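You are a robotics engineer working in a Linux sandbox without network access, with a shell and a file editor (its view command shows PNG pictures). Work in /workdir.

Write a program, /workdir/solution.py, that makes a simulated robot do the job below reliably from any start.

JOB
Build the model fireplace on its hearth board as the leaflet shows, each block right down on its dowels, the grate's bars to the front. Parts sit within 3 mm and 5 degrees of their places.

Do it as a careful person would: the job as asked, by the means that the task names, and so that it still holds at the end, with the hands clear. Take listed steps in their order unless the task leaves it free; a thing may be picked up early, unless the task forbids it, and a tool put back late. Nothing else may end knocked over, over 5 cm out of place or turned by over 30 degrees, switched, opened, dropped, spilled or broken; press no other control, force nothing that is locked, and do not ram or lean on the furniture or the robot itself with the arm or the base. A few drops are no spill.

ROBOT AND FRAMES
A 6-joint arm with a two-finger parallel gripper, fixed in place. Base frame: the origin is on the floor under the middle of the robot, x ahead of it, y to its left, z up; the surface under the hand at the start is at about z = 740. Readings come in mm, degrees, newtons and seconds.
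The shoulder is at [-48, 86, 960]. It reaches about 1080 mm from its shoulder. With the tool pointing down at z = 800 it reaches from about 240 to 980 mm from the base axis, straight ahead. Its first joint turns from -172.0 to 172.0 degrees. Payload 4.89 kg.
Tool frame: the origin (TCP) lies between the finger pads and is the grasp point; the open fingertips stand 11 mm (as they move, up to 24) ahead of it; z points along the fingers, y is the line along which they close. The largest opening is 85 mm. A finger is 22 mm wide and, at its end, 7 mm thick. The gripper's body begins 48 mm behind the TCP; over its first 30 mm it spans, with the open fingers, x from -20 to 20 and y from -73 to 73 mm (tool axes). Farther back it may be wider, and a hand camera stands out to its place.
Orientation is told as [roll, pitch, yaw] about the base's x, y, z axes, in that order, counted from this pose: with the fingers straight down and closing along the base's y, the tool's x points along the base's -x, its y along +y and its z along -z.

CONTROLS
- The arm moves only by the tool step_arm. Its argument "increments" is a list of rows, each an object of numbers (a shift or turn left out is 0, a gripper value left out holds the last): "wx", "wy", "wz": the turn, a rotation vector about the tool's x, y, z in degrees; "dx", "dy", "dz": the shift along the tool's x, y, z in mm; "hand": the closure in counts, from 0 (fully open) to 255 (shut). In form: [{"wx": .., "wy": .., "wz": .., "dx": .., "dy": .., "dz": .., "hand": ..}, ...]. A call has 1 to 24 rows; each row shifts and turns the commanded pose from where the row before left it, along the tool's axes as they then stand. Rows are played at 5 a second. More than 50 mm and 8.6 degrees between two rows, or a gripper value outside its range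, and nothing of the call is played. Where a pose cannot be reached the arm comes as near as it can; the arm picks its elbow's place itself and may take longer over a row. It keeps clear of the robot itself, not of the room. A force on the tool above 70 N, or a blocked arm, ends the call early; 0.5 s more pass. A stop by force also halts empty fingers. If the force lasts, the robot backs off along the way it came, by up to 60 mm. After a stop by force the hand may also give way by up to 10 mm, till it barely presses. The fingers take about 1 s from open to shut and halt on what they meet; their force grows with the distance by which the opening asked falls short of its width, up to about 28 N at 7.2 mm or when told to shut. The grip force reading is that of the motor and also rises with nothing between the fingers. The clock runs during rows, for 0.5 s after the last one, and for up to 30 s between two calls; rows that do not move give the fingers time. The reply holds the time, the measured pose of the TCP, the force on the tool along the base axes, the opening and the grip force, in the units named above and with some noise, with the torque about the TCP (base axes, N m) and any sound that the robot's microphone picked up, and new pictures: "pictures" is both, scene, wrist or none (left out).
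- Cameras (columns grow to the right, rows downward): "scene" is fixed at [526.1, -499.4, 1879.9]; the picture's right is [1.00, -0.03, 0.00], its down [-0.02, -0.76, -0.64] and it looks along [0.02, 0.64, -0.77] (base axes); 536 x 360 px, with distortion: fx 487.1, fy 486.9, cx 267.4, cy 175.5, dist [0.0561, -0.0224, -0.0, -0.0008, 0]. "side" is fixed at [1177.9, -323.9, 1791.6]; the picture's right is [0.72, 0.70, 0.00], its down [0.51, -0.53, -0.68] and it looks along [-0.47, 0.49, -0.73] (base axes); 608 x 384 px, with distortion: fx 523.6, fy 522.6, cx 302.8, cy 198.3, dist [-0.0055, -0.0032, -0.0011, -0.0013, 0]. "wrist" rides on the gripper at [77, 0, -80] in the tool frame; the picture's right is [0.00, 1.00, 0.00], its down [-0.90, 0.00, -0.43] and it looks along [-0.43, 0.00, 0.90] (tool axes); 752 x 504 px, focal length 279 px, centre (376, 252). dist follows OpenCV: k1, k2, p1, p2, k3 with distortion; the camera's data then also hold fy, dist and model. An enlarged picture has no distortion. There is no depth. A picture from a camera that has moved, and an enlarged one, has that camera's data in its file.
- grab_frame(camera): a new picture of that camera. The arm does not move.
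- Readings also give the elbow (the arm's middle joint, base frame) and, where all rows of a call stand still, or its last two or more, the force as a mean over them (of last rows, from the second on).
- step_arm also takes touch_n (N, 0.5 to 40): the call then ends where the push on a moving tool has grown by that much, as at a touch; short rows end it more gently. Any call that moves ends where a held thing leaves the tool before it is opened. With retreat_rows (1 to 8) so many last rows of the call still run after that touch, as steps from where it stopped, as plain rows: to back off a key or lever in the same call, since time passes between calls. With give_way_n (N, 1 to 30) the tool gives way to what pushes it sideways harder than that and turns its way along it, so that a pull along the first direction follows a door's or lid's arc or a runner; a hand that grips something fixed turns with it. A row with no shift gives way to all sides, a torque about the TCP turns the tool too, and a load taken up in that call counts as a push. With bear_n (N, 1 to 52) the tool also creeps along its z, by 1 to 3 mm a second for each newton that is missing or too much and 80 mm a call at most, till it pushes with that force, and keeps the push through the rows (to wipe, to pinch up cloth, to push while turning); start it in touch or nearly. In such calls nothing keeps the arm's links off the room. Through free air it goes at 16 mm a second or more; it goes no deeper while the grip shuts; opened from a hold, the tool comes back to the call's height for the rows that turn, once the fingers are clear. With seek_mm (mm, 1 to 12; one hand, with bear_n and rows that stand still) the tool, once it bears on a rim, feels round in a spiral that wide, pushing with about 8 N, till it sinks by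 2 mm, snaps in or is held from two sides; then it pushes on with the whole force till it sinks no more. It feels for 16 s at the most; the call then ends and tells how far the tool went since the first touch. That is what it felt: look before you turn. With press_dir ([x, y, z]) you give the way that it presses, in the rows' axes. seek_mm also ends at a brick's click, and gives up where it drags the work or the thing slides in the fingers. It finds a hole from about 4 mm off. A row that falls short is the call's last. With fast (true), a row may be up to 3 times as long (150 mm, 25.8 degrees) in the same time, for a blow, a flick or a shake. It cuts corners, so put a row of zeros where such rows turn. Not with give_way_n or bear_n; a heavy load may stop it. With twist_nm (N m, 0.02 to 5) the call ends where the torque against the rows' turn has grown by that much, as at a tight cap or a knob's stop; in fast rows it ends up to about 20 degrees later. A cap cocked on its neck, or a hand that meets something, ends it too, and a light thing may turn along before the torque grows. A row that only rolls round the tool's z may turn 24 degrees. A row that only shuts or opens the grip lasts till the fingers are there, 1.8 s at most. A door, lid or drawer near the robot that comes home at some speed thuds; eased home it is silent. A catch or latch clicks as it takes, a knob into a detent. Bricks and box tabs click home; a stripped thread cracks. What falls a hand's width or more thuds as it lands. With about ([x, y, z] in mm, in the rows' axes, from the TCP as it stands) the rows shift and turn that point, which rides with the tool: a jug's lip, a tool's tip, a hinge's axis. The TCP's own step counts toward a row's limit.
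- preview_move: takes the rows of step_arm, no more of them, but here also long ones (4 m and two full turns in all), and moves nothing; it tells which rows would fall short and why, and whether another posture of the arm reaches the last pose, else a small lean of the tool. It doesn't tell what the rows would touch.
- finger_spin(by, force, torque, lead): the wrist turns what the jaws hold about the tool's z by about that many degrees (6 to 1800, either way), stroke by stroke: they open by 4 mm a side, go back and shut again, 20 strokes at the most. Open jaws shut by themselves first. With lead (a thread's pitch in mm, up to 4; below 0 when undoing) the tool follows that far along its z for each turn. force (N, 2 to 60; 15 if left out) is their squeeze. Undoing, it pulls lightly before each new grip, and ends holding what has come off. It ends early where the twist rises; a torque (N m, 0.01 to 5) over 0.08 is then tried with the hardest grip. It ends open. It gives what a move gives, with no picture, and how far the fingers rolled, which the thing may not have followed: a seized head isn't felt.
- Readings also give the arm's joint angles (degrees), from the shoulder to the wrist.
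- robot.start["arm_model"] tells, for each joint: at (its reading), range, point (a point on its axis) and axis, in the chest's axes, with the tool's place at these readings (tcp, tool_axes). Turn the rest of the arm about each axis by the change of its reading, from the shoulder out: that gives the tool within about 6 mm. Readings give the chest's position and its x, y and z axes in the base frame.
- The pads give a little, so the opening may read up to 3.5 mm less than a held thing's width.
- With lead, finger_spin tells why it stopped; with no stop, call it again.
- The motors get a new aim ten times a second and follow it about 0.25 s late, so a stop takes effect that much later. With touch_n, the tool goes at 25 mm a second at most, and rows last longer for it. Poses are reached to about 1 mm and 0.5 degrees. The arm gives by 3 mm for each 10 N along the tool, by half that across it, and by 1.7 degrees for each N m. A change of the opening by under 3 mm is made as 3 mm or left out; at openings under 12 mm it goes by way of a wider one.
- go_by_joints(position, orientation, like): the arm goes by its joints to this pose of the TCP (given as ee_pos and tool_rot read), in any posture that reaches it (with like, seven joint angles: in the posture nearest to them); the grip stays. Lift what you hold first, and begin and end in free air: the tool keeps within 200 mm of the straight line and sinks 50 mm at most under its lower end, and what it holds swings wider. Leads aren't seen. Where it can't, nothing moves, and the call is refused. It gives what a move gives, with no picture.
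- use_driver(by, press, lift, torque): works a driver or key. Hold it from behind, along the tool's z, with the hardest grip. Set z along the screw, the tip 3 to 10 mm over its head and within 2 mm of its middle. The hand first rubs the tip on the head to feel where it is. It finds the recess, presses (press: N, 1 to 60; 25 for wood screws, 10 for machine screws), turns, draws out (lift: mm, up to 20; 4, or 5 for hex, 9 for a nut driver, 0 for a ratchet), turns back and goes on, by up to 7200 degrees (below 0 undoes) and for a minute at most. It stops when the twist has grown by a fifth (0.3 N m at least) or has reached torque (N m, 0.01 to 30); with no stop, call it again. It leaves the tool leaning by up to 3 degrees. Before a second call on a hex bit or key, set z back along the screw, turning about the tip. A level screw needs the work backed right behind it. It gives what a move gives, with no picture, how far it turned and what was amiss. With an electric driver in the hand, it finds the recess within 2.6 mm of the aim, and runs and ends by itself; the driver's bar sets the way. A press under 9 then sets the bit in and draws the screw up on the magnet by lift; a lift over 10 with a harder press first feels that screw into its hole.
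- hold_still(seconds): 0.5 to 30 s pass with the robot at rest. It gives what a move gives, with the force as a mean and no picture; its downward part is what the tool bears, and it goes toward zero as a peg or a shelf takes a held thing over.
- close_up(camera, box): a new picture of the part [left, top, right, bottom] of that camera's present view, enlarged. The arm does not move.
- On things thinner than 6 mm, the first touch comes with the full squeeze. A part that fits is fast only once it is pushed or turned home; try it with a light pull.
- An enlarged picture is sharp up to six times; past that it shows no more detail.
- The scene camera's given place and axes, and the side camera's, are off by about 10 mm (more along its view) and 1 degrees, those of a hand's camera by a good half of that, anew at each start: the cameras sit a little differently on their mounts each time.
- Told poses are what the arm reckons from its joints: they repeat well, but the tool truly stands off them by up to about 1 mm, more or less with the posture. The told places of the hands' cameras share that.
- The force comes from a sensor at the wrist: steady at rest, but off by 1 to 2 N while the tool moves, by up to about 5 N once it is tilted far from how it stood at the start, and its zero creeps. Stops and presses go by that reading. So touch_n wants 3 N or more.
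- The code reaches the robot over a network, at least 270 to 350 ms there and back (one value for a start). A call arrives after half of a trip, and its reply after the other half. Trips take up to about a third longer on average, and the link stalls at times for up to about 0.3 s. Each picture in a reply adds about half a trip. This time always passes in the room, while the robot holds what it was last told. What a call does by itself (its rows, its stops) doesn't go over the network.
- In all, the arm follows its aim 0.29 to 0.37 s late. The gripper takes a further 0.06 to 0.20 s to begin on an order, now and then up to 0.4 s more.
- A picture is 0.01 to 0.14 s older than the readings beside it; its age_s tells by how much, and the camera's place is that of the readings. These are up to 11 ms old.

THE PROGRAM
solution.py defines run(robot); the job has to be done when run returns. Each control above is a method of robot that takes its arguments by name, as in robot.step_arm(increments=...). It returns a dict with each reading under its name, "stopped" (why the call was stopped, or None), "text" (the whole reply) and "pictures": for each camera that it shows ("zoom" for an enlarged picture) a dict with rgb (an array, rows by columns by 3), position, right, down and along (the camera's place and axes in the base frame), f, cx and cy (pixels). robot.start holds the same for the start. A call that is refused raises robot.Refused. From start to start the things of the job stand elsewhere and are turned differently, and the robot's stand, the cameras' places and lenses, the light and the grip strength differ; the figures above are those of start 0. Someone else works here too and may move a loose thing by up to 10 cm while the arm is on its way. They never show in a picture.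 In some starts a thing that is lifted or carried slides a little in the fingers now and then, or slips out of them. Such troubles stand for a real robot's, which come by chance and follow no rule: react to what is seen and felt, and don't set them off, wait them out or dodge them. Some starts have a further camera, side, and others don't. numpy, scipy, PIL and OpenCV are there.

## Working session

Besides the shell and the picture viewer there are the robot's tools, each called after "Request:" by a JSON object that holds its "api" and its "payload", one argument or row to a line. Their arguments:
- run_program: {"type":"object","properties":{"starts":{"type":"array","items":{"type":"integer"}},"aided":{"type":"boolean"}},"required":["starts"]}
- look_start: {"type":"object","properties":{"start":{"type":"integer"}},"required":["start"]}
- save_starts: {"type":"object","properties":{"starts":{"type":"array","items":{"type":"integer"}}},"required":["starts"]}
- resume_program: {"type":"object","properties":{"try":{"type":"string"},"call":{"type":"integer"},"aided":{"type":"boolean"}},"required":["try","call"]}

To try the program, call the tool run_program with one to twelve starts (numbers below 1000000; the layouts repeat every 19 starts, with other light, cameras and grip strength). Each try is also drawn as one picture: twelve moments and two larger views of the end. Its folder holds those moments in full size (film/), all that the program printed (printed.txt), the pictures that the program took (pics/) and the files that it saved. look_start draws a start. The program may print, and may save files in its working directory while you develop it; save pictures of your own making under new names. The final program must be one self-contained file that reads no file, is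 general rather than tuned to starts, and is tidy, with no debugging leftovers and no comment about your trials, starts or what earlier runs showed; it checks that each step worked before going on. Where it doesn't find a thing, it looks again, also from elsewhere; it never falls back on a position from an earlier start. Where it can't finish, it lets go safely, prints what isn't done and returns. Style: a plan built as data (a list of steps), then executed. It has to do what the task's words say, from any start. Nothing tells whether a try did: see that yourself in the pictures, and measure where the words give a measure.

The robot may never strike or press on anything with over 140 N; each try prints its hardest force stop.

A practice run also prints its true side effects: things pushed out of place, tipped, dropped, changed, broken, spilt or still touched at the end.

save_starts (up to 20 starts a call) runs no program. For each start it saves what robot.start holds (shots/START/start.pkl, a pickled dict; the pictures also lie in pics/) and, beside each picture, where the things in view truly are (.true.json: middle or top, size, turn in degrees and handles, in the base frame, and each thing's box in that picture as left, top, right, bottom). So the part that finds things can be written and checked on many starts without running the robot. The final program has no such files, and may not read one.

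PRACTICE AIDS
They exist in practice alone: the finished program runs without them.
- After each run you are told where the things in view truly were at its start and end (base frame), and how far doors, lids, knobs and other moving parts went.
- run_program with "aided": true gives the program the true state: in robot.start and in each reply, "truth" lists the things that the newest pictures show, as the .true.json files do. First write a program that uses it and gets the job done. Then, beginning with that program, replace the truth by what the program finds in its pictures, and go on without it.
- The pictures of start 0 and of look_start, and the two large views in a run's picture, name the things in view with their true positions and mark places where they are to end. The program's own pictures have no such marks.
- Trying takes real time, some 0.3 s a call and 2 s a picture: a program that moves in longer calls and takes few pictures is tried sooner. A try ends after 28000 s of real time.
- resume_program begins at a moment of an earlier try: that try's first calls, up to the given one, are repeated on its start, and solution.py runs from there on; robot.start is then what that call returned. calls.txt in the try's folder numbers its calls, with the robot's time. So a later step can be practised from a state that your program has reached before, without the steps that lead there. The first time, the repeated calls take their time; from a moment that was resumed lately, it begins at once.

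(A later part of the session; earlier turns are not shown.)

View /workdir/tmp/o.png

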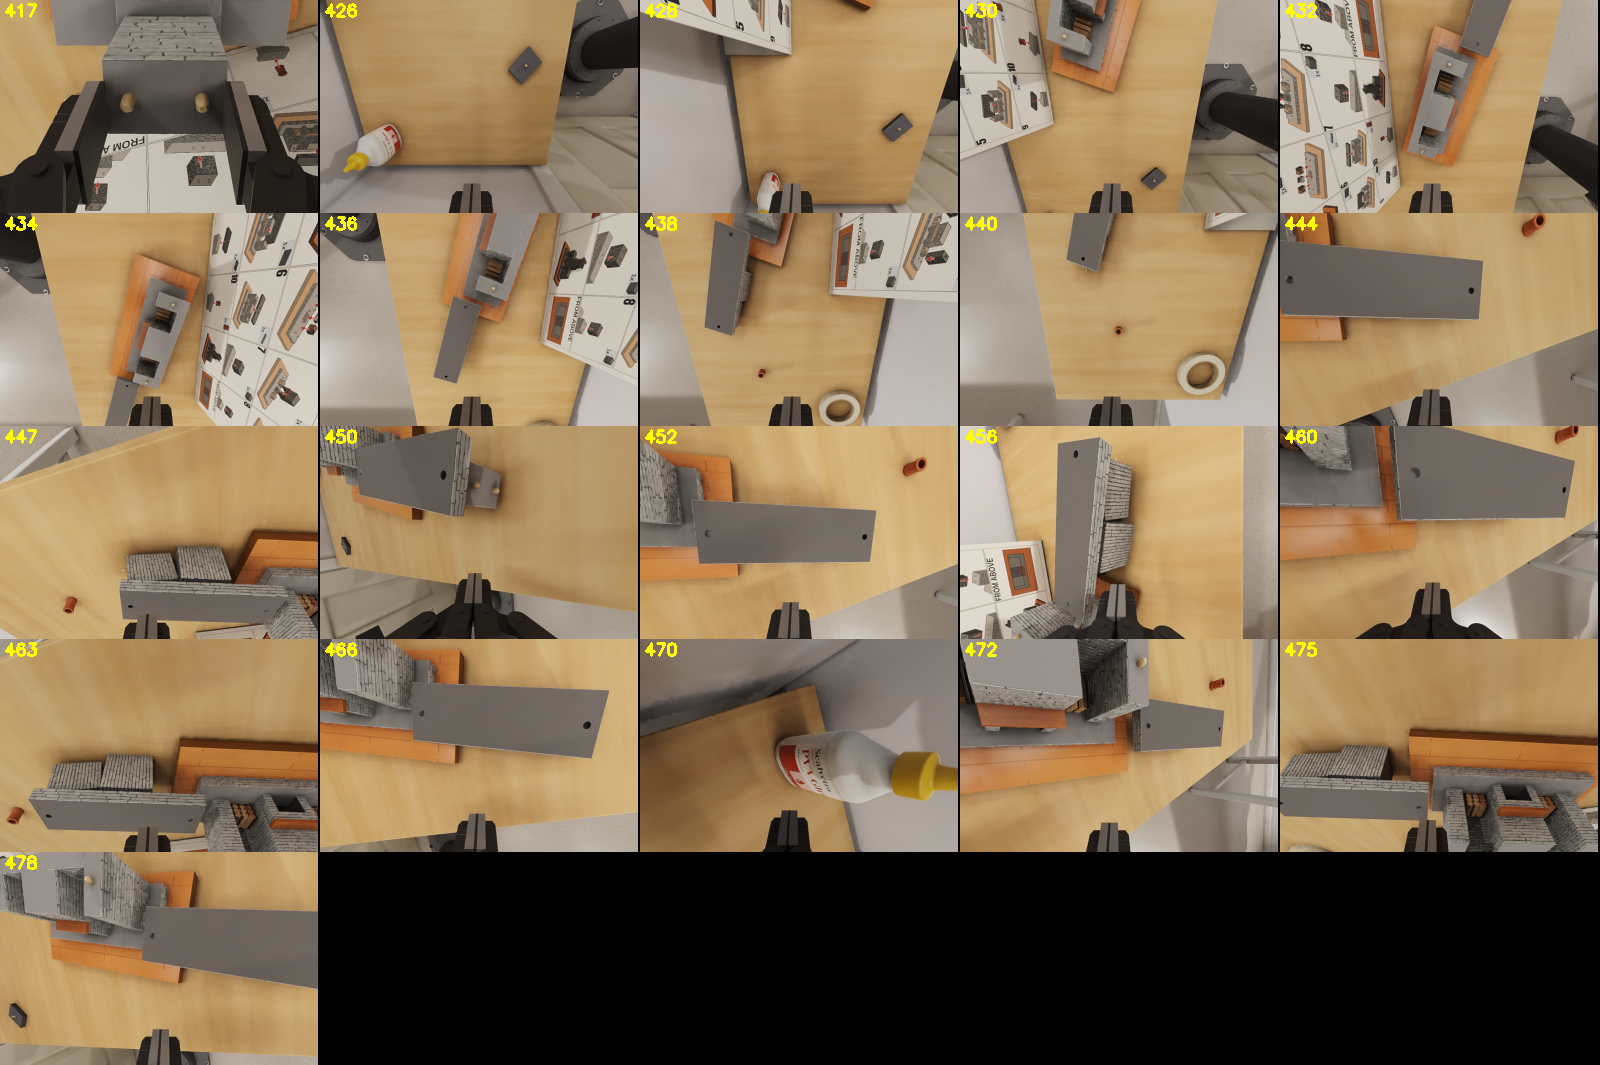

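```bash
cd /workdir && cat src/40_vision.py; cat runs/043_start1015/pics/417_zoom.json
```

```text
# ---------------------------------------------------------------- pictures

def log_colour(rgb, blur=0.8):
    logs = np.log(cv2.GaussianBlur(rgb.astype(np.float32), (0, 0), blur) + 8)
    yellow = logs[..., 1] - logs[..., 2]
    return np.dstack([yellow, logs[..., 0] - logs[..., 1] - 0.42 * yellow, logs[..., 1]])


def shades(colour):
    """Colours in units that mix in a straight line across a blurred edge."""
    yellow, red, light = np.moveaxis(np.asarray(colour, np.float32), -1, 0)
    r, g, b = np.exp(light + red + 0.42 * yellow), np.exp(light), np.exp(light - yellow)
    return np.stack([(g - b) / 0.1, (r - g - 0.42 * (g - b)) / 0.08, g / 0.25], -1)


def disc(size):
    return cv2.getStructuringElement(cv2.MORPH_ELLIPSE, (size, size))


@dataclass
class Camera:
    """What is learnt about the wrist camera: its mount's error, its lens and the table's colour."""

    mount: np.ndarray = field(default_factory=lambda: np.eye(4))
    zoom: float = 0.9985
    wood: np.ndarray = None

    def learn_wood(self, pictures):
        colours = np.vstack([log_colour(p["rgb"])[::4, ::4].reshape(-1, 3) for p in pictures])
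        wood = (colours[:, 0] > 0.22) & (np.abs(colours[:, 1]) < 0.13) & (colours[:, 2] > 4.3)
        if wood.mean() < 0.02:
            raise Trouble("the table is not in sight")
        self.wood = np.median(colours[wood], axis=0)


class View:
    """A wrist picture, with the hand as it stood."""

    def __init__(self, camera, picture, hand=None):
        self.camera = camera
        self.hand = hand
        self.focal = picture["f"]
        self.centre = np.array([picture["cx"], picture["cy"]]) - 0.5
        self.shape = np.array(picture["rgb"].shape[1::-1])
        left, _, right = np.linalg.svd(np.stack([picture[k] for k in ("right", "down", "along")], 1))
        self.told = pose(*picture["position"])
        self.told[:3, :3] = left @ right
        self.colour = (log_colour(picture["rgb"]) - camera.wood).astype(np.float32)
        self.shades = shades(self.colour)

    @property
    def pose(self):
        return self.told @ self.camera.mount

    def pixels(self, points):
        seen = apply(inverse(self.pose), points)
        return seen[..., :2] / np.maximum(seen[..., 2:], 1.0) * self.focal * self.camera.zoom + self.centre

    def rays(self, pixels):
        flat = (pixels - self.centre) / (self.focal * self.camera.zoom)
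        return unit(np.c_[flat, np.ones(len(flat))]) @ self.pose[:3, :3].T

    def shows(self, pixels, border=0):
        return ((pixels >= border) & (pixels <= self.shape - 1 - border)).all(-1)

    def scale(self, point):
        """Pixels to a mm at a point."""
        return self.focal / max(apply(inverse(self.pose), point)[2], 1.0)

    @staticmethod
    def sample(image, pixels, outside=0):
        grid = pixels.reshape(len(pixels), -1, 2).astype(np.float32)
        found = cv2.remap(image, grid, None, cv2.INTER_LINEAR, borderValue=(outside,) * 4)
        return found.reshape(pixels.shape[:-1] + image.shape[2:])

    def bare_table(self):
        """The pixels that show the table top."""
        yellow, red, light = cv2.split(self.colour)
        wood = (np.abs(yellow) < 0.12) & (np.abs(red) < 0.06) & (light > -0.7)
        if wood.mean() > 0.1:
            yellow, red, light = (c - np.median(c[wood]) for c in (yellow, red, light))
        size = 2 * int(self.focal / 65) + 1
        groove = cv2.morphologyEx(light, cv2.MORPH_BLACKHAT, disc(size))
        glare = 0.45 * np.maximum(light, 0)
        other = (yellow < -0.12 - glare) | (yellow > 0.4) | (red > 0.13) | (light < -0.95) | (groove > 0.14)
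        return 1 - cv2.morphologyEx(other.astype(np.uint8), cv2.MORPH_CLOSE, disc(size))

    def silhouette(self, things):
        mask = np.zeros(self.shape[::-1], np.uint8)
        back = inverse(self.pose)
        for thing in things:
            for solid in thing.kind.solids:
                points = apply(back @ thing.pose, solid.points)
                near, far = points[points[:, 2] < 20], points[points[:, 2] >= 20]
                if len(far):
                    share = (20 - near[:, None, 2:]) / (far[:, 2:] - near[:, None, 2:])
                    cut = (near[:, None] + share * (far - near[:, None])).reshape(-1, 3)
                    pixels = self.pixels(apply(self.pose, np.vstack([far, cut])))
                    cv2.fillConvexPoly(mask, cv2.convexHull(pixels.round().astype(np.int32)), 1)
        return mask

    def unexplained(self, things):
        """The pixels that show neither the bare table, which comes first, nor any of the things."""
        table, *others = things
        size = 2 * int(self.focal / 130) + 1
        known = cv2.dilate(self.silhouette(others + ([self.hand] if self.hand else [])), disc(size))
        return cv2.erode(self.silhouette([table]), disc(3 * size)) & (1 - known) & (1 - self.bare_table)

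    def cast(self, pixels, things):
        """The solid that each pixel shows (None for the background), and how far off it is."""
        rays = self.rays(pixels)
        nearest = np.full(len(rays), np.inf)
        solids = np.full(len(rays), None)
        low, high = pixels.min(0), pixels.max(0)
        for thing in things + ([self.hand] if self.hand else []):
            outline = self.pixels(thing.points)
            if (outline.max(0) < low).any() or (outline.min(0) > high).any():
                continue
            back = inverse(thing.pose)
            origin, turned_rays = apply(back, self.pose[:3, 3]), rays @ back[:3, :3].T
            for solid in thing.kind.solids:
                depth = solid.hit(origin, turned_rays)
                solids[depth < nearest] = solid
                nearest = np.minimum(nearest, depth)
        return solids, nearest

    def edges(self, blur):
        """For each pixel how clear an edge it lies on, and that edge's direction at twice its angle."""
        smooth = cv2.GaussianBlur(self.colour * np.float32([2, 2, 1]), (0, 0), blur)
        across, down = (cv2.Sobel(smooth, -1, dx, 1 - dx, scale=blur / 8) for dx in (1, 0))
        both = np.dstack([(across ** 2 - down ** 2).sum(2), 2 * (across * down).sum(2)])
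        strength = np.sqrt(np.linalg.norm(both, axis=2, keepdims=True))
        return both / (strength + 1e-6) / (strength + 0.05)

    def lines(self):
        return self.edges(self.focal / 280)


def finishes(solids):
    return np.array([s.finish if s else "stone" for s in solids])


def shades_of(solids):
    return shades([FINISH[name] for name in finishes(solids)])


@dataclass
class Outline:
    """Points on a part's visible edges, and where the picture shows those edges."""

    view: View
    points: np.ndarray
    normals: np.ndarray
    contrast: np.ndarray
    hollow: np.ndarray
    marks: np.ndarray = None
    found: np.ndarray = None

    @classmethod
    def of(cls, view, thing, others):
        points, normals, owners = [], [], []
        spacing = np.clip(max(thing.kind.size) * view.scale(thing.middle) / 6, 3, 7)
        for solid in thing.kind.solids:
            pixels = view.pixels(apply(thing.pose, solid.points))
            ring = cv2.convexHull(pixels.astype(np.float32), returnPoints=False)[:, 0]
            sides = pixels[np.roll(ring, -1)] - pixels[ring]
            counts = np.linalg.norm(sides, axis=1) / (1.5 if solid.finish == "hole" else spacing)
            due = np.cumsum(np.minimum(counts, 24)).round().astype(int)
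            for a, b, along, count in zip(ring, np.roll(ring, -1), sides, np.diff(due, prepend=0)):
                share = (np.arange(count)[:, None] + 0.5) / max(count, 1)
                points += list(solid.points[a] + share * (solid.points[b] - solid.points[a]))
                normals += [unit(np.array([along[1], -along[0]]))] * count
                owners += [solid] * count
        points, normals = np.reshape(points, (-1, 3)), np.reshape(normals, (-1, 2))
        pixels = view.pixels(apply(thing.pose, points))
        keep = view.shows(pixels, 3)
        if not keep.any():
            return cls(view, points[keep], normals[keep], points[keep], keep[keep])
        beside = np.vstack([pixels - 0.8 * normals, pixels + 1.5 * normals])
        inner, outer = np.split(view.cast(beside, [thing] + others)[0], 2)
        contrast = shades_of(outer) - shades_of(inner)
        keep &= (inner == np.array(owners)) & (finishes(outer) != "hand")
        keep &= np.linalg.norm(contrast, axis=1) > 1.2
        return cls(view, points[keep], normals[keep], contrast[keep], finishes(inner)[keep] == "hole")

    def search(self, at, reach):
        """Look along each normal for the change of colour that is due there; a hole may be light or dark."""
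        pixels = self.view.pixels(apply(at, self.points))
        steps = np.arange(-np.ceil(reach) - 1, np.ceil(reach) + 1.5)
        tangents = self.normals[:, ::-1] * [1, -1]
        grid = (pixels[:, None, None] + steps[:, None, None] * self.normals[:, None, None]
                + np.array([-1.0, 0.0, 1.0])[:, None] * tangents[:, None, None])
        colour = View.sample(self.view.shades, grid, np.nan).mean(2)
        profile = np.einsum("nsc,nc->ns", colour, unit(self.contrast))
        rise = np.nan_to_num(profile[:, 2:] - profile[:, :-2])
        rise /= np.linalg.norm(self.contrast, axis=1, keepdims=True)
        rise[self.hollow] = 2 * np.abs(rise[self.hollow])
        best = np.argmax(rise * np.exp(-0.7 * (steps[1:-1] / reach) ** 2), axis=1)
        best = np.clip(best, 1, rise.shape[1] - 2)
        before, peak, after = (rise[np.arange(len(best)), best + k] for k in (-1, 0, 1))
        bend = np.minimum(before - 2 * peak + after, -1e-6)
        offset = steps[best + 1] + np.clip(0.5 * (before - after) / bend, -1, 1)
        self.marks = pixels + offset[:, None] * self.normals
        self.found = (peak > 0.12) & (peak >= before) & (peak >= after)

    def misfit(self, at):
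        """How far the found edges lie from the part's edges, in pixels."""
        error = ((self.view.pixels(apply(at, self.points)) - self.marks) * self.normals).sum(1)
        return error[self.found]


def outlines(views, thing, others, reach):
    """The thing's outline in each view that shows it, sought within reach (mm)."""
    seen = [Outline.of(view, thing, others) for view in views]
    seen = [o for o in seen if len(o.points) >= 6]
    for outline in seen:
        outline.search(thing.pose, max(reach * outline.view.scale(thing.middle), 2.5))
    return seen


def tally(seen, thing, tolerance):
    """How many edge points the pictures show within tolerance (mm), and how many are due; holes count double."""
    near = due = 0
    for outline in seen:
        weights = 1 + outline.hollow
        limit = max(1.2, tolerance * outline.view.scale(thing.middle))
        near += weights[outline.found] @ (np.abs(outline.misfit(thing.pose)) < limit)
        due += weights.sum()
    return near, due


def support(seen, thing, tolerance):
    """The share of the due edges that the pictures show."""
    near, due = tally(seen, thing, tolerance)
    return near / max(due, 12)


def shading(view, thing, others):
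    """How well the light and dark of a part's finishes agree with a view; 0 if it has only one."""
    outline = view.pixels(thing.points)
    pixels = np.dstack(np.meshgrid(*np.linspace(outline.min(0), outline.max(0), 70).T)).reshape(-1, 2)
    solids = view.cast(pixels, [thing] + others)[0]
    own = view.shows(pixels) & [solid in thing.kind.solids for solid in solids]
    due = [FINISH[name][2] for name in finishes(solids[own])]
    return np.corrcoef(due, View.sample(view.colour, pixels[own])[:, 2])[0, 1] if len(set(due)) > 1 else 0.0


def right_way_up(views, ways, others):
    """Of some ways for a part to fill one space, the one whose holes and dowels the views bear out best."""
    counts = [tally(outlines(views, way, others, 1.5), way, 0.9) for way in ways]
    return ways[np.argmax([3 * near - due for near, due in counts])]


def solve(errors, spread, softness):
    """Robust Gauss-Newton for a few numbers, each held near zero by its spread."""
    values = np.zeros(len(spread))
    for _ in range(5):
        now = errors(values)
        slope = np.stack([(errors(values + step) - now) / 1e-3 for step in 1e-3 * np.eye(len(spread))], 1)
        weight = 1 / (softness ** 2 + now ** 2)
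        hold = 1 / np.square(spread)
        values -= np.linalg.solve((slope.T * weight) @ slope + np.diag(hold),
                                  (slope.T * weight) @ now + hold * values)
    return values


LEVEL = (10, 10, 0, 0, 0, 15)
ANYHOW = (3, 3, 3, 3, 3, 3)


def fit(views, thing, others, reaches=(6, 3, 1.5, 0.8), freedom=LEVEL):
    """The thing moved onto its edges in the views, and how well they bear it out.

    freedom tells how far it may shift along and turn about the base's axes.
    """
    free = np.flatnonzero(freedom)
    pivot = pose(*thing.middle)
    held = inverse(pivot) @ thing.pose
    total = np.zeros(6)

    def placed(change):
        values = total.copy()
        values[free] += change
        return pivot @ pose(*values) @ held

    for reach in reaches:
        seen = outlines(views, thing, others, reach)
        if sum(o.found.sum() for o in seen) < 8:
            return thing, 0.0
        softness = max(0.5, reach * np.mean([o.view.scale(thing.middle) for o in seen]) / 4)
        total[free] += solve(lambda change: np.concatenate([o.misfit(placed(change)) for o in seen]),
                             np.array(freedom, float)[free], softness)
        thing = Thing(thing.kind, placed(0.0))
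    reach = max(reaches[-1], 1.5)
    return thing, support(outlines(views, thing, others, reach), thing, 0.6 * reach)


def calibrate(camera, views, hearth, others, rise):
    """Move the camera's mount and the hearth, its height within rise, till the views agree. Returns how well."""
    def errors(change):
        camera.mount, camera.zoom = mount @ pose(*change[:6]), zoom + change[6] / 100
        hearth.pose = at @ pose(*change[7:10], rz=change[10])
        return np.concatenate([o.misfit(hearth.pose) for o in seen])

    for reach in (16, 10, 6, 3, 1.5, 1, 0.8):
        for _ in range(6):
            seen = outlines(views, hearth, others, reach)
            if len(seen) < 3:
                return 0.0
            mount, zoom, at = camera.mount, camera.zoom, hearth.pose
            found = solve(errors, [5, 5, 8, 0.6, 0.6, 0.6, 0.02, 10, 10, rise, 3], max(0.5, reach / 2))
            errors(found)
            if np.abs(found).max() < reach / 12:
                break
    return support(seen, hearth, 0.5)


PALM = np.cos(np.radians(63))


class Imprint:
    """The edges that a part shows as it is gripped; by them it is followed in the fingers."""

    def __init__(self, view, part):
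        edges = view.edges(1.5)
        strength = np.linalg.norm(edges, axis=2)
        fingers = Thing(Kind("fingers", (0, 0, 0), view.hand.kind.solids[:6]), view.hand.pose)
        inside = cv2.dilate(view.silhouette([part]), disc(9)) > cv2.dilate(view.silhouette([fingers]), disc(5))
        peaks = inside & (strength >= cv2.dilate(strength, disc(5))) & (strength > 0.25)
        pixels = np.argwhere(peaks)[np.argsort(-strength[peaks])[:600], ::-1].astype(float)
        pixels = pixels[view.rays(pixels) @ view.hand.pose[:3, 2] > PALM]
        if len(pixels) < 30:
            raise Trouble(f"the {part.kind.name} can't be seen in the fingers")
        inward = unit(view.pixels(part.middle) - pixels)
        depth = np.full(len(pixels), np.inf)
        for step in range(0, 12, 2):
            depth = np.where(np.isinf(depth), view.cast(pixels + step * inward, [part])[1], depth)
        pixels, depth = pixels[np.isfinite(depth)], depth[np.isfinite(depth)]
        self.points = apply(inverse(view.hand.pose), view.pose[:3, 3] + view.rays(pixels) * depth[:, None])
        self.edges = View.sample(edges, pixels)
        self.rig = inverse(view.pose) @ view.hand.pose
        middle = self.points.mean(0)
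        sight = middle - inverse(self.rig)[:3, 3]
        self.frame = pose(*middle, ry=np.degrees(np.arctan2(sight[0], sight[2])))

    def slides(self, values):
        """Shifts across and along the line of sight and turns between the pads, as poses of the tool."""
        turns = {angle: pose(ry=angle) for angle in np.unique(values[:, 2])}
        poses = np.array([turns[angle] for angle in values[:, 2]])
        poses[:, [0, 2], 3] = values[:, :2]
        return self.frame @ poses @ inverse(self.frame)

    def likeness(self, view, edges, values, stride=1):
        """How well a view shows the imprint after each slide; the grip's own picture would give 1."""
        poses = view.pose @ self.rig @ self.slides(values)
        points = self.points[::stride] @ poses[:, :3, :3].transpose(0, 2, 1) + poses[:, None, :3, 3]
        found = View.sample(edges, view.pixels(points))
        return (found * self.edges[::stride]).sum((1, 2)) / np.square(self.edges[::stride]).sum()

    def slide(self, view):
        """How the part has moved along the pads, in the tool's frame, and how sure that is."""
        sharp = view.edges(1.5)
        grid = np.array(list(itertools.product(np.arange(-8, 12, 0.5), np.arange(-9, 16, 1.5), range(-14, 15))))
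        rough = self.likeness(view, cv2.GaussianBlur(sharp, (0, 0), 2.5), grid, 1 + len(self.points) // 200)
        best = np.vstack([np.zeros(3), grid[np.argsort(-rough)[:12]]])
        around = np.array(list(itertools.product((0, -1, 1), (0, -3, 3), (0, -2, 2))))
        for step in (0.2, 0.2, 0.2, 0.1, 0.1, 0.1, 0.05, 0.05, 0.025, 0.025):
            tried = best[:, None] + step * around
            scores = self.likeness(view, sharp, tried.reshape(-1, 3)).reshape(len(best), -1)
            best = tried[np.arange(len(best)), scores.argmax(1)]
        still = self.likeness(view, sharp, np.zeros((1, 3)))[0]
        slide = self.slides(best)[scores.max(1).argmax()] if scores.max() > 1.08 * still else np.eye(4)
        return slide, scores.max()
{"position": [608.0, 214.1, 1090.7], "right": [-0.4535, 0.8913, 0.001], "down": [0.8282, 0.421, 0.3697], "along": [0.3291, 0.1685, -0.9291], "f": 751.9, "cx": 420.5, "cy": 83.6, "age_s": 0.041}
```

```bash
cd /workdir && cat src/60_scout.py
```

```text
# ---------------------------------------------------------------- looking round

TABLE_TOP = 740.0
OVERHEAD = 345.0
PLUMB = -11.0
BIG_FIRST = [PANEL, BREAST, PIER, WIDE, SLIM, LINTEL, COPING, RACK, GRATE, POT]


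class Scout:
    """Moves the hand through free air, takes pictures, and keeps the room up to date."""

    def __init__(self, robot):
        self.robot, self.arm, self.camera = robot, Arm(robot), Camera()
        self.room = Room(self.arm.kinematics)
        self.frame = np.array(robot.start["pictures"]["wrist"]["rgb"].shape[1::-1])
        self.lens = self.rig = self.handled = None
        self.done, self.rounds, self.calibrated, self.fresh = [], 0, False, False

    def hand(self):
        return hand_shape(round(self.arm.width), round(self.arm.width))

    def shape(self):
        return self.hand().boxes

    def travel(self, target):
        self.arm.follow(self.room.route(self.arm.aim, target, self.shape()))

    def picture(self, middle=(0.5, 0.5), share=1.0):
        size = self.frame * np.clip(share, 0.2, 1)
        corner = np.clip(self.frame * middle - size / 2, 0, self.frame - size)
        part = [int(v) for v in np.r_[corner, corner + size]]
        return self.robot.close_up(camera="wrist", box=part)["pictures"]["zoom"]

    def look(self, points=None):
        """A view of the given points, or else of all that lies before the fingers."""
        middle, share = (0.5, 0.0), 2 / 3
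        if points is not None:
            self.lens.told = self.arm.at @ self.rig
            pixels = np.clip(self.lens.pixels(points) / self.frame, 0, 1)
            middle, share = (pixels.min(0) + pixels.max(0)) / 2, np.ptp(pixels, axis=0).max() + 0.1
        return View(self.camera, self.picture(middle, share), Thing(self.hand(), self.arm.at))

    def visit(self, poses):
        """Go to the first of the poses that is free; False if none is."""
        room, shape = self.room, self.shape()
        for at in poses:
            path = room.is_free(at, shape, room.obstacles(berth=1)) and room.route(self.arm.aim, at, shape)
            if path:
                self.arm.follow(path)
                return True
        return False

    def facing(self, point, yaw, pitch=0, roll=0, distance=220):
        """Poses from which the camera faces a point, nearest first; yaw counts from the table's back."""
        slant = tool_pose((0, 0, 0), heading(self.room.table.pose[:, 1]) + yaw, pitch, roll)
        return [moved(slant, point - apply(slant, CAMERA + np.array([-0.2, 0, 0.98]) * (distance + more)))
                for more in (0, 30, 60, 100, 150)]

    def overview(self):
        """Pictures from high up, in a fan before the robot."""
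        pictures = []
        go = self.travel if self.room.table else self.arm.go
        if not self.room.table:
            go(raised(self.arm.aim, TABLE_TOP + OVERHEAD + 15 - self.arm.aim[2, 3]))
        bearings = (0, 30, 60) if heading(self.arm.aim[:, 3]) < 30 else (60, 30, 0)
        for bearing in bearings:
            place = apply(pose(rz=bearing), [560, 0, TABLE_TOP + OVERHEAD + 15])
            go(tool_pose(place, bearing))
            pictures.append((self.picture(), self.arm.at))
        self.camera.learn_wood([p for p, _ in pictures])
        views = [View(self.camera, p, Thing(self.hand(), at)) for p, at in pictures]
        self.lens, self.rig = copy.copy(views[-1]), inverse(self.arm.at) @ views[-1].told
        return views

    def scan(self):
        """Views from high up, all along the table."""
        table, views = self.room.table, []
        stations = [(-0.38, -0.1, 1), (-0.27, 0.2, 1), (-0.15, -0.1, 1), (0, 0, 1), (0, 0, -1),
                    (0.14, -0.1, -1), (0.27, 0.2, -1), (0.38, 0, -1)]
        for along, back, side in stations:
            at = table.pose @ tool_pose([along * table.kind.size[0], back * table.kind.size[1], OVERHEAD],
                                        90 + 90 * side)
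            inward = -unit(at[:3, 3] * [1, 1, 0])
            poses = [moved(at, inward * pull) for pull in range(0, 300, 15)]
            if self.visit(t for t in poses if self.arm.kinematics.reaches(t, 15)):
                if self.arm.width > 3:
                    self.arm.set_width(0)
                views.append(self.look())
        return views

    def inspect(self, point):
        """Close views of a point from all round, from other sides in each round."""
        views = []
        for side in np.arange(-135, 180, 90) + 30 * (self.rounds % 3 - 1):
            ways = [way for slant in (35, 25, 12) for way in
                    [(side, PLUMB + slant, 0), (side + 90, PLUMB, -slant), (side - 90, PLUMB, slant)]]
            if self.visit(t for way in ways for t in self.facing(point, *way, distance=190)[:3]):
                views.append(self.look(point + corners(box(-70, 70, -70, 70, 0, 60))))
        return views

    def settle_in(self):
        """Find the table and the hearth, and calibrate the camera on the hearth."""
        room = self.room
        wide = self.overview()
        room.table, room.walls = find_table(wide, TABLE_TOP)
        views = self.scan()
        room.hearth = first_sight(self.camera, wide + views, room.table)
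        room.table, room.walls = find_table(views, TABLE_TOP)
        self.survey(wide + views, [])
        close = []
        for yaw, pitch, roll in [(0, 0, -20), (-80, 0, 0), (0, 22, 0), (0, -10, 0), (80, 0, 0), (0, 0, 20)]:
            if self.visit(self.facing(raised(room.hearth.pose, SLAB_TOP)[:3, 3], yaw, pitch, roll)):
                close.append(self.look())
        sure = calibrate(self.camera, wide + views + close, room.hearth, [room.table], 3)
        note("calibrated", None, None, sure, [10 * support(outlines([v], room.hearth, [room.table], 1.5), room.hearth, 0.9) for v in wide + views + close])
        if sure < SURE or len(close) < 3:
            raise Trouble("the camera could not be calibrated")
        room.table, room.walls = find_table(views, room.hearth.pose[2, 3])
        self.calibrated = True
        return wide + views

    def adopt(self, survey):
        room, found = self.room, survey.known[3:]
        room.loose = [t for t in found if t.kind in BIG_FIRST]
        room.fixtures = [t for t in found if t.kind not in BIG_FIRST] + survey.clutter()
        note("survey", survey.views, None, len(room.loose), [10 * t.sure for t in found])

    def survey(self, views, kinds):
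        """Find the parts that stand upright on the table, and what else is there."""
        room = self.room
        likely = [t for t in room.loose + room.fixtures if t is not self.handled]
        likely += [t for t in [self.handled] if t and t.upright]
        survey = Survey(views, [room.table, room.walls, room.hearth], likely)
        survey.find_fixtures()
        for kind in sorted(kinds, key=BIG_FIRST.index):
            survey.match(kind, survey.guesses(kind), CLEAR)
        self.adopt(survey)
        return survey

    def search(self, survey, missing, last):
        """Look closely for parts that lie in any way: first where the views hint at one, then all over the hearth."""
        hearth, visited = self.room.hearth, []
        hints = [survey.grid.outline(blob)[0][:3, 3] for blob in survey.leftovers(1)[:5]]
        hints += [survey.locate(kind, near) for kind in missing for near in (last, hearth.middle)]
        others = [last, *apply(hearth.pose, list(itertools.product((-110, 0, 110), (-45, 45), [0])))]
        for places in (hints, others):
            for place in sorted(places, key=lambda place: np.hypot(*(place - last)[:2])):
                if missing and all(np.hypot(*(place - other)[:2]) > 35 for other in visited):
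                    visited.append(place)
                    place = np.r_[place[:2], ground(survey.known[:1] + survey.known[2:], [place])]
                    survey.add(self.inspect(place))
                    for kind in list(missing):
                        survey.propose(kind, place)
                        if survey.match(kind, [], CLEAR, 5):
                            missing.remove(kind)
            missing = [kind for kind in missing if not survey.match(kind, [], FAINT, 5)]
        self.adopt(survey)

    def take_stock(self, kinds):
        """Find everything on the table anew. What was last handled may lie in any way."""
        room = self.room
        doubtful = [self.handled.kind] if self.handled else []
        if self.calibrated:
            views = self.scan()
            guess = find_hearth(views, room.table, hearth_with(self.done))
            room.hearth, _ = fit(best_views(views, guess.middle, 4), guess, [room.table])
        else:
            views = self.settle_in()
        survey = self.survey(views, (Counter(kinds) - Counter(doubtful)).elements())
        missing = (Counter(kinds) - Counter(t.kind for t in room.loose)).elements()
        if len(room.loose) < len(kinds):
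            self.search(survey, sorted(missing, key=BIG_FIRST.index), (self.handled or room.hearth).middle)
        self.fresh, self.rounds = True, self.rounds + 1

    def look_out(self, at):
        """From high over a pose, make sure that nothing has been moved since the last survey."""
        poses = (raised(at, self.room.table.pose[2, 3] + height - at[2, 3]) for height in range(260, 120, -20))
        fresh, self.fresh = self.fresh, False
        if self.visit(poses):
            view = View(self.camera, self.picture(), Thing(self.hand(), self.arm.at))
            strange = cv2.morphologyEx(view.unexplained(self.room.things()), cv2.MORPH_OPEN, disc(9))
            note("lookout", view, self.room.hearth, strange.sum(), [b.sum() for b in blobs(strange, 20)])
            if blobs(strange, 100) and not fresh:
                raise Trouble("something has been moved")
```

```bash
cd /workdir && cat src/30_arm.py
```

```text
# ---------------------------------------------------------------- the arm

OPEN = 85.2
CAMERA = np.array([76.0, 0.0, -81.0])
CAMERA_HOUSING = Boxes.of(box(46, 99, -24, 24, -135, -64))

# The reach that is kept in hand: more for a goal, since it is still corrected by sight, than on the way.
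TO_PLAN, TO_PASS = 7.0, 3.0

# How far the first joint may turn with the wrist still clear of the robot's own body.
AHEAD = 92.0


def tip_length(width):
    """How far the fingertips stand ahead of the TCP at an opening."""
    return float(np.interp(width, [0, 18, 35, 45, 55, 65, 75, OPEN],
                           [24.0, 24.3, 23.2, 21.9, 20.0, 17.7, 14.7, 11.0]))


@functools.lru_cache(maxsize=None)
def hand_shape(shut, wide):
    """The gripper in the tool's frame, as the fingers go between two openings."""
    tip, back, inner, outer = tip_length(shut), tip_length(wide), shut / 2, wide / 2
    knuckle = np.interp(wide, [0, 30, 65, OPEN], [64, 68, 71, 77])
    finger = [box(-11, 11, inner, outer + 7.5, back - 20, tip),
              box(-9, 9, inner, outer + 13, back - 37, tip - 12),
              box(-20, 20, inner, outer + 31, -60, tip - 37)]
    body = [box(-24, 24, -knuckle, knuckle, -110, -48), box(-66, 46, -46, 46, -290, -78)]
    slant = pose(y=outer + 32, z=tip - 50, rx=np.degrees(np.arcsin((knuckle - outer - 32) / 47)))
    fingers = [Solid("hand", corners(b), pose(rz=turn)) for b in finger for turn in (0, 180)]
    levers = [Solid("hand", corners(box(-15, 15, -14, 0, -47, 0)), pose(rz=turn) @ slant) for turn in (0, 180)]
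    return Kind("hand", (0, 0, 0), fingers + levers + [Solid("hand", corners(b)) for b in body])


class Kinematics:
    """Closed-form posture of the arm, with its lengths taken from the robot's own model."""

    def __init__(self, start):
        model = start["arm_model"]
        points, axes = np.array(model["point"]) + start["chest position"], np.array(model["axis"])
        self.origin = points[0]
        self.upper, self.fore = (np.linalg.norm(np.cross(points[a] - points[b], axes[1]))
                                 for a, b in [(1, 3), (3, 4)])
        self.link = (points[6] - points[5]) @ -axes[5]
        self.offset = (points[5] - points[0]) @ axes[1]
        self.tool = (np.array(start["ee_pos"]) - points[5]) @ axes[6]
        self.roll_limit = model["range"][6][1]

    def posture(self, t):
        """The first and last joints' angles, the places of the others, and what is to spare to the limits."""
        wrist = t[:3, 3] - self.tool * t[:3, 2]
        rel = wrist - self.origin
        radius = np.hypot(rel[0], rel[1])
        turn = np.arctan2(rel[1], rel[0]) - np.arcsin(min(self.offset / radius, 1))
        across = np.array([-np.sin(turn), np.cos(turn), 0.0])
        link = unit(np.cross(t[:3, 2], across))
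        reach = wrist - self.link * link - self.offset * across - self.origin
        length = np.linalg.norm(reach)
        roll = np.degrees(np.arctan2(link @ t[:3, 1], -link @ t[:3, 0]))
        along = (self.upper ** 2 - self.fore ** 2 + length ** 2) / (2 * length)
        elbow = (along * reach + np.sqrt(max(self.upper ** 2 - along ** 2, 0)) * np.cross(reach, across)) / length
        spare = min(radius - 2 * self.offset, (length - 240) / 6, self.upper + self.fore - length,
                    AHEAD - abs(np.degrees(turn)), 300 * (0.89 - abs(across @ t[:3, 2])),
                    2 * (self.roll_limit - abs(roll)))
        return dict(turn=np.degrees(turn), roll=roll, across=across, spare=spare, joints=[
            self.origin + elbow, self.origin + reach, wrist - self.link * link, wrist])

    def reaches(self, t, spare=TO_PLAN):
        return self.posture(t)["spare"] > spare

    def links(self, t):
        """Boxes round the forearm, the wrist and the camera."""
        posture = self.posture(t)
        poses, halves = np.tile(np.eye(4), (3, 1, 1)), np.full((3, 3), 58.0)
        for k, (a, b) in enumerate(itertools.pairwise(posture["joints"])):
            along = unit(b - a)
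            side = unit(np.cross(along, posture["across"] if k != 1 else [0, 0, 1]))
            poses[k, :3] = np.stack([along, side, np.cross(along, side), (a + b) / 2], 1)
            halves[k, 0] += np.linalg.norm(b - a) / 2
        return Boxes.joined([Boxes(poses, halves), CAMERA_HOUSING.at(t)])

    def span(self, a, b):
        """Two poses as rows for tool_poses, turned the way round that the last joint allows."""
        before, after = (posture["turn"] - posture["roll"] for posture in map(self.posture, (a, b)))
        first = np.r_[a[:3, 3], tool_angles(a)]
        change = np.r_[b[:3, 3] - a[:3, 3], wrapped(tool_angles(b) - first[3:])]
        change[3] = after - before + wrapped(change[3] - after + before)
        return np.array([first, first + change])

    @staticmethod
    def rows(stops, step):
        """How many of the arm's rows it takes from each stop to the next."""
        change = np.diff(stops, axis=0)
        return np.maximum(np.linalg.norm(change[:, :3], axis=1) / step, np.abs(change[:, 3:]).sum(1) / 8.2)

    def through(self, stops, step):
        """Evenly spaced poses through rows for tool_poses; None if any is out of reach."""
        marks = np.r_[0, np.cumsum(self.rows(stops, step) + 1e-6)]
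        evenly = np.linspace(0, marks[-1], int(marks[-1]) + 2)[1:]
        path = list(tool_poses(np.stack([np.interp(evenly, marks, column) for column in stops.T], 1)))
        rolls = [p["roll"] for p in itertools.takewhile(lambda p: p["spare"] > TO_PASS, map(self.posture, path))]
        return path if len(rolls) == len(path) and (np.abs(np.diff(rolls)) < 90).all() else None

    def sweep(self, a, b, step=40.0):
        return self.through(self.span(a, b), step)


class Arm:
    """Turns poses into rows, and keeps track of the commanded pose and of the grip."""

    def __init__(self, robot):
        self.robot = robot
        self.kinematics = Kinematics(robot.start)
        self.reading = robot.start
        self.aim = self.at

    @property
    def at(self):
        roll, pitch, yaw = self.reading["tool_rot"]
        return tool_pose(self.reading["ee_pos"], yaw, -pitch, roll)

    @property
    def width(self):
        return self.reading["width"]

    def _call(self, rows, **options):
        try:
            self.reading = self.robot.step_arm(increments=rows, **options)
        except self.robot.Refused as refusal:
            raise Trouble(f"a move was refused: {refusal}") from refusal
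        return self.reading["stopped"]

    def play(self, path, **options):
        """Go through the poses. Returns why the arm stopped early, or None."""
        start = self.aim
        for first in range(0, len(path), 24):
            aim, rows = self.aim, []
            for target in path[first:first + 24]:
                row = numbers(inverse(aim) @ target).round(1)
                aim = aim @ pose(*row)
                rows.append(dict(zip(("dx", "dy", "dz", "wx", "wy", "wz"), row.tolist())))
            stopped = self._call(rows, **options)
            if stopped or apart(aim, self.at)[0] > 20:
                self.aim = self.at
                return stopped or "the arm fell short"
            self.aim = aim
        drift = numbers(inverse(self.aim) @ self.at)
        self.aim = self.aim @ pose(*(drift * min(0.4, apart(start, self.aim)[0] / 300)))
        return None

    def line(self, target, step=40.0):
        path = self.kinematics.sweep(self.aim, target, step)
        if path is None:
            raise Trouble("a pose is out of reach")
        return path

    def follow(self, path, **options):
        """Go through poses in free air."""
        if path is None:
            raise Trouble("there is no free way for the hand")
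        stopped = self.play(path, **options)
        if stopped:
            raise Trouble(stopped)

    def go(self, target, step=40.0):
        self.follow(self.line(target, step))

    def lower(self, depth, force=4.0, step=1.0):
        """Go straight down till the push has grown by a force. Returns whether it did."""
        start, before = self.aim, self.at
        stopped = self.play(self.line(raised(start, -depth), step), touch_n=force)
        sunk = before[2, 3] - self.at[2, 3]
        if stopped:
            self.aim = raised(start, -sunk)
        elif sunk < depth - 1.5:
            self.go(raised(start, -sunk))
        return bool(stopped)

    def settle(self, target, point):
        """Come down to a pose and, making up for the play in the joints, set a held point right over its place."""
        self.follow(self.line(raised(target, 2), 3), touch_n=8)
        self.follow([self.aim @ inverse(self.at) @ target], touch_n=8)
        for tolerance in np.arange(0.35, 0.8, 0.06):
            error = (apply(target, point) - apply(self.at, point)) * [1, 1, 0]
            note("settle", None, None, np.linalg.norm(error), numbers(inverse(self.at) @ target))
            if np.linalg.norm(error) < tolerance:
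                return
            self.follow([moved(self.aim, 0.7 * error)], touch_n=8)

    def set_width(self, width):
        counts = int(np.clip(round((OPEN - width) * 255 / OPEN), 0, 255))
        self._call([dict(hand=counts)])
```

```bash
cd /workdir && cat tmp/t47.py | head -30; ls tmp/*.py | tr '\n' ' '; ls runs/043_start1015/pics | grep png | sort -n | head -30 | tr '\n' ' '; ls shots | head -30 | tr '\n' ' '; cat tmp/ld.py 2>/dev/null
```

```text
exec(open('/workdir/tmp/rooms.py').read())
ims=[]
for f in sys.argv[1:]:
    v,t,o,d=noted(glob.glob(f'/workdir/runs/{f}_*.pkl')[0])
    im=np.ascontiguousarray(d['picture']['rgb'][...,::-1]); im=(255*(im/255)**0.7).astype('u1')
    for ol in outlines([v],t,o,1.5):
        for q,fo in zip(v.pixels(apply(t.pose,ol.points)),ol.found): cv2.circle(im,tuple((q*16).astype(int)),32,(0,255,0) if fo else (0,0,255),-1,cv2.LINE_AA,4)
    wire(im,v,v.hand,col=(255,128,0)); cv2.putText(im,f,(5,20),0,0.7,(0,255,255),2); ims.append(im)
sheet(ims,3,'/workdir/tmp/o.png',620)
tmp/_all.py tmp/ba.py tmp/ba2.py tmp/base.py tmp/col.py tmp/collect.py tmp/dev.py tmp/e1.py tmp/e10.py tmp/e11.py tmp/e12.py tmp/e13.py tmp/e14.py tmp/e15.py tmp/e16.py tmp/e17.py tmp/e18.py tmp/e19.py tmp/e2.py tmp/e20.py tmp/e21.py tmp/e22.py tmp/e23.py tmp/e24.py tmp/e3.py tmp/e4.py tmp/e5.py tmp/e6.py tmp/e7.py tmp/e8.py tmp/e9.py tmp/ed.py tmp/exp_wall.py tmp/final_030.py tmp/final_038.py tmp/final_043.py tmp/h1.py tmp/h_awk.py tmp/h_awk2.py tmp/h_drop.py tmp/h_drop2.py tmp/h_exp1.py tmp/h_fine.py tmp/h_panel.py tmp/h_tumble.py tmp/hooks.py tmp/hull0.py tmp/lay.py tmp/mk.py tmp/mkres.py tmp/mos.py tmp/ov.py tmp/res.py tmp/rooms.py tmp/s1.py tmp/s2.py tmp/s3.py tmp/s4.py tmp/s5.py tmp/s6.py tmp/s7.py tmp/sheet.py tmp/sum.py tmp/t1.py tmp/t10.py tmp/t11.py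 tmp/t12.py tmp/t13.py tmp/t14.py tmp/t15.py tmp/t16.py tmp/t17.py tmp/t18.py tmp/t19.py tmp/t2.py tmp/t20.py tmp/t21.py tmp/t22.py tmp/t23.py tmp/t24.py tmp/t25.py tmp/t26.py tmp/t27.py tmp/t28.py tmp/t29.py tmp/t3.py tmp/t30.py tmp/t31.py tmp/t32.py tmp/t33.py tmp/t34.py tmp/t35.py tmp/t36.py tmp/t37.py tmp/t38.py tmp/t39.py tmp/t4.py tmp/t40.py tmp/t41.py tmp/t42.py tmp/t43.py tmp/t44.py tmp/t45.py tmp/t46.py tmp/t47.py tmp/t5.py tmp/t50.py tmp/t51.py tmp/t52.py tmp/t53.py tmp/t54.py tmp/t55.py tmp/t56.py tmp/t57.py tmp/t58.py tmp/t59.py tmp/t6.py tmp/t60.py tmp/t61.py tmp/t62.py tmp/t63.py tmp/t64.py tmp/t65.py tmp/t66.py tmp/t67.py tmp/t68.py tmp/t69.py tmp/t7.py tmp/t70.py tmp/t71.py tmp/t72.py tmp/t73.py tmp/t74.py tmp/t75.py tmp/t76.py tmp/t8.py tmp/t9.py tmp/v1.py tmp/v2.py tmp/v3.py tmp/v4.py tmp/v5.py tmp/vis.py 000_scene.png 000_side.png 000_wrist.png 003_zoom.png 006_zoom.png 008_zoom.png 012_zoom.png 015_zoom.png 017_zoom.png 020_zoom.png 023_zoom.png 025_zoom.png 027_zoom.png 030_zoom.png 033_zoom.png 035_zoom.png 038_zoom.png 040_zoom.png 043_zoom.png 045_zoom.png 048_zoom.png 052_zoom.png 057_zoom.png 061_zoom.png 062_zoom.png 071_zoom.png 076_zoom.png 081_zoom.png 085_zoom.png 086_zoom.png 0 1 10 11 12 13 14 15 16 17 18 2 3 4 5 6 7 8 9 
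```

Request:
{"api": "save_starts", "payload": {
  "starts": [1015,1021]
}}

```text
shots/1015: start.pkl, pics/000_scene.true.json, pics/000_wrist.true.json, pics/000_side.true.json
shots/1021: start.pkl, pics/000_scene.true.json, pics/000_wrist.true.json, pics/000_side.true.json
```

```bash
cd /workdir && cat tmp/rooms.py; cat tmp/base.py
```

```text
exec(open('/workdir/tmp/dev.py').read())
sys.path.insert(0,'/workdir/tmp'); from lay import things as lay_things
def true_room(s):
    T=lay_things(s); st=load(f'/workdir/shots/{s}/start.pkl'); room=Room(Kinematics(st))
    at,lf=load('/workdir/tmp/tables.pkl')[s]; at=moved(at,[0,0,740-at[2,3]]); lf=moved(lf,[0,0,740-lf[2,3]])
    room.table,room.walls=[Thing(k,at) for k in furniture(1200,472)]
    th=true_things(T); room.hearth=[t for t in th if t.kind is HEARTH][0]
    room.fixtures=[Thing(LEAFLET,lf)]+[Thing(Kind('clutter',(0,0,0),[Solid('stone',corners(block(70,70,200)),at@pose(-520,165)),Solid('stone',corners(block(112,112,30)),at@pose(509,156))],margin=2.0),np.eye(4))]
    room.loose=[t for t in th if t.kind not in(HEARTH,LEAFLET)]
    return room
def draw_room(room,paths=(),k=0.6):
    im=np.full((int(600*k),int(1300*k),3),255,np.uint8); back=inverse(room.table.pose)
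    P=lambda p:((apply(back,p)[...,:2]*[1,-1]+[650,270])*k).astype(np.int32)
    for t in room.things(room.walls):
        for s in t.kind.solids: cv2.polylines(im,[cv2.convexHull(P(apply(t.pose,s.points)))],True,(0,110,0) if t in room.loose else (120,120,120),1,cv2.LINE_AA)
    a=np.radians(np.arange(-40,100,2)); cv2.polylines(im,[P(np.c_[60+920*np.cos(a),920*np.sin(a),a*0])],False,(200,200,255),1)
    for pts,col in paths: cv2.polylines(im,[P(pts)],False,col,1,cv2.LINE_AA)
    return im
def add_part(room,step,place):
    solids=room.hearth.kind.solids+[Solid(s.finish,s.points,place) for s in step.kind.solids]
    room.hearth=Thing(Kind(HEARTH.name,HEARTH.size,solids),room.hearth.pose)
import numpy as np, cv2, pickle, json, time
from scipy.spatial.transform import Rotation as Rot
R0=np.diag([-1.,1,-1])
def rot_of(r): return Rot.from_euler('xyz',r['tool_rot'],degrees=True).as_matrix()@R0
def toolR(yaw,pitch=0,roll=0): return Rot.from_euler('xyz',[roll,-pitch,yaw],degrees=True).as_matrix()@R0
class Arm:
    def __init__(s,robot):
        s.r=robot; s.last=robot.start
    @property
    def p(s): return np.array(s.last['ee_pos'])
    @property
    def R(s): return rot_of(s.last)
    def rows(s,p,R,step=45,ang=8,hand=None):
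        p0,Ra=s.p,s.R
        w=Rot.from_matrix(Ra.T@R).as_rotvec()
        n=max(1,int(np.ceil(max(np.linalg.norm(p-p0)/step,np.degrees(np.linalg.norm(w))/ang))))
        rows=[]
        for i in range(n):
            Ri=Ra@Rot.from_rotvec(w*i/n).as_matrix()
            d=Ri.T@(p-p0)/n; ww=np.degrees(w)/n
            row=dict(dx=d[0],dy=d[1],dz=d[2],wx=ww[0],wy=ww[1],wz=ww[2])
            row={k:float(v) for k,v in row.items()}
            if hand is not None: row['hand']=hand
            rows.append(row)
        return rows
    def move(s,p,R=None,step=45,hand=None,**kw):
        p=np.array(p,float); R=s.R if R is None else R
        rows=s.rows(p,R,step,hand=hand)
        for i in range(0,len(rows),24):
            s.last=s.r.step_arm(increments=rows[i:i+24],**kw)
            if s.last['stopped']: print('STOP',s.last['stopped']); break
        return s.last
    def err(s,p,R): return np.round(s.p-p,2),np.round(np.degrees(Rot.from_matrix(s.R@R.T).as_rotvec()),2)
```

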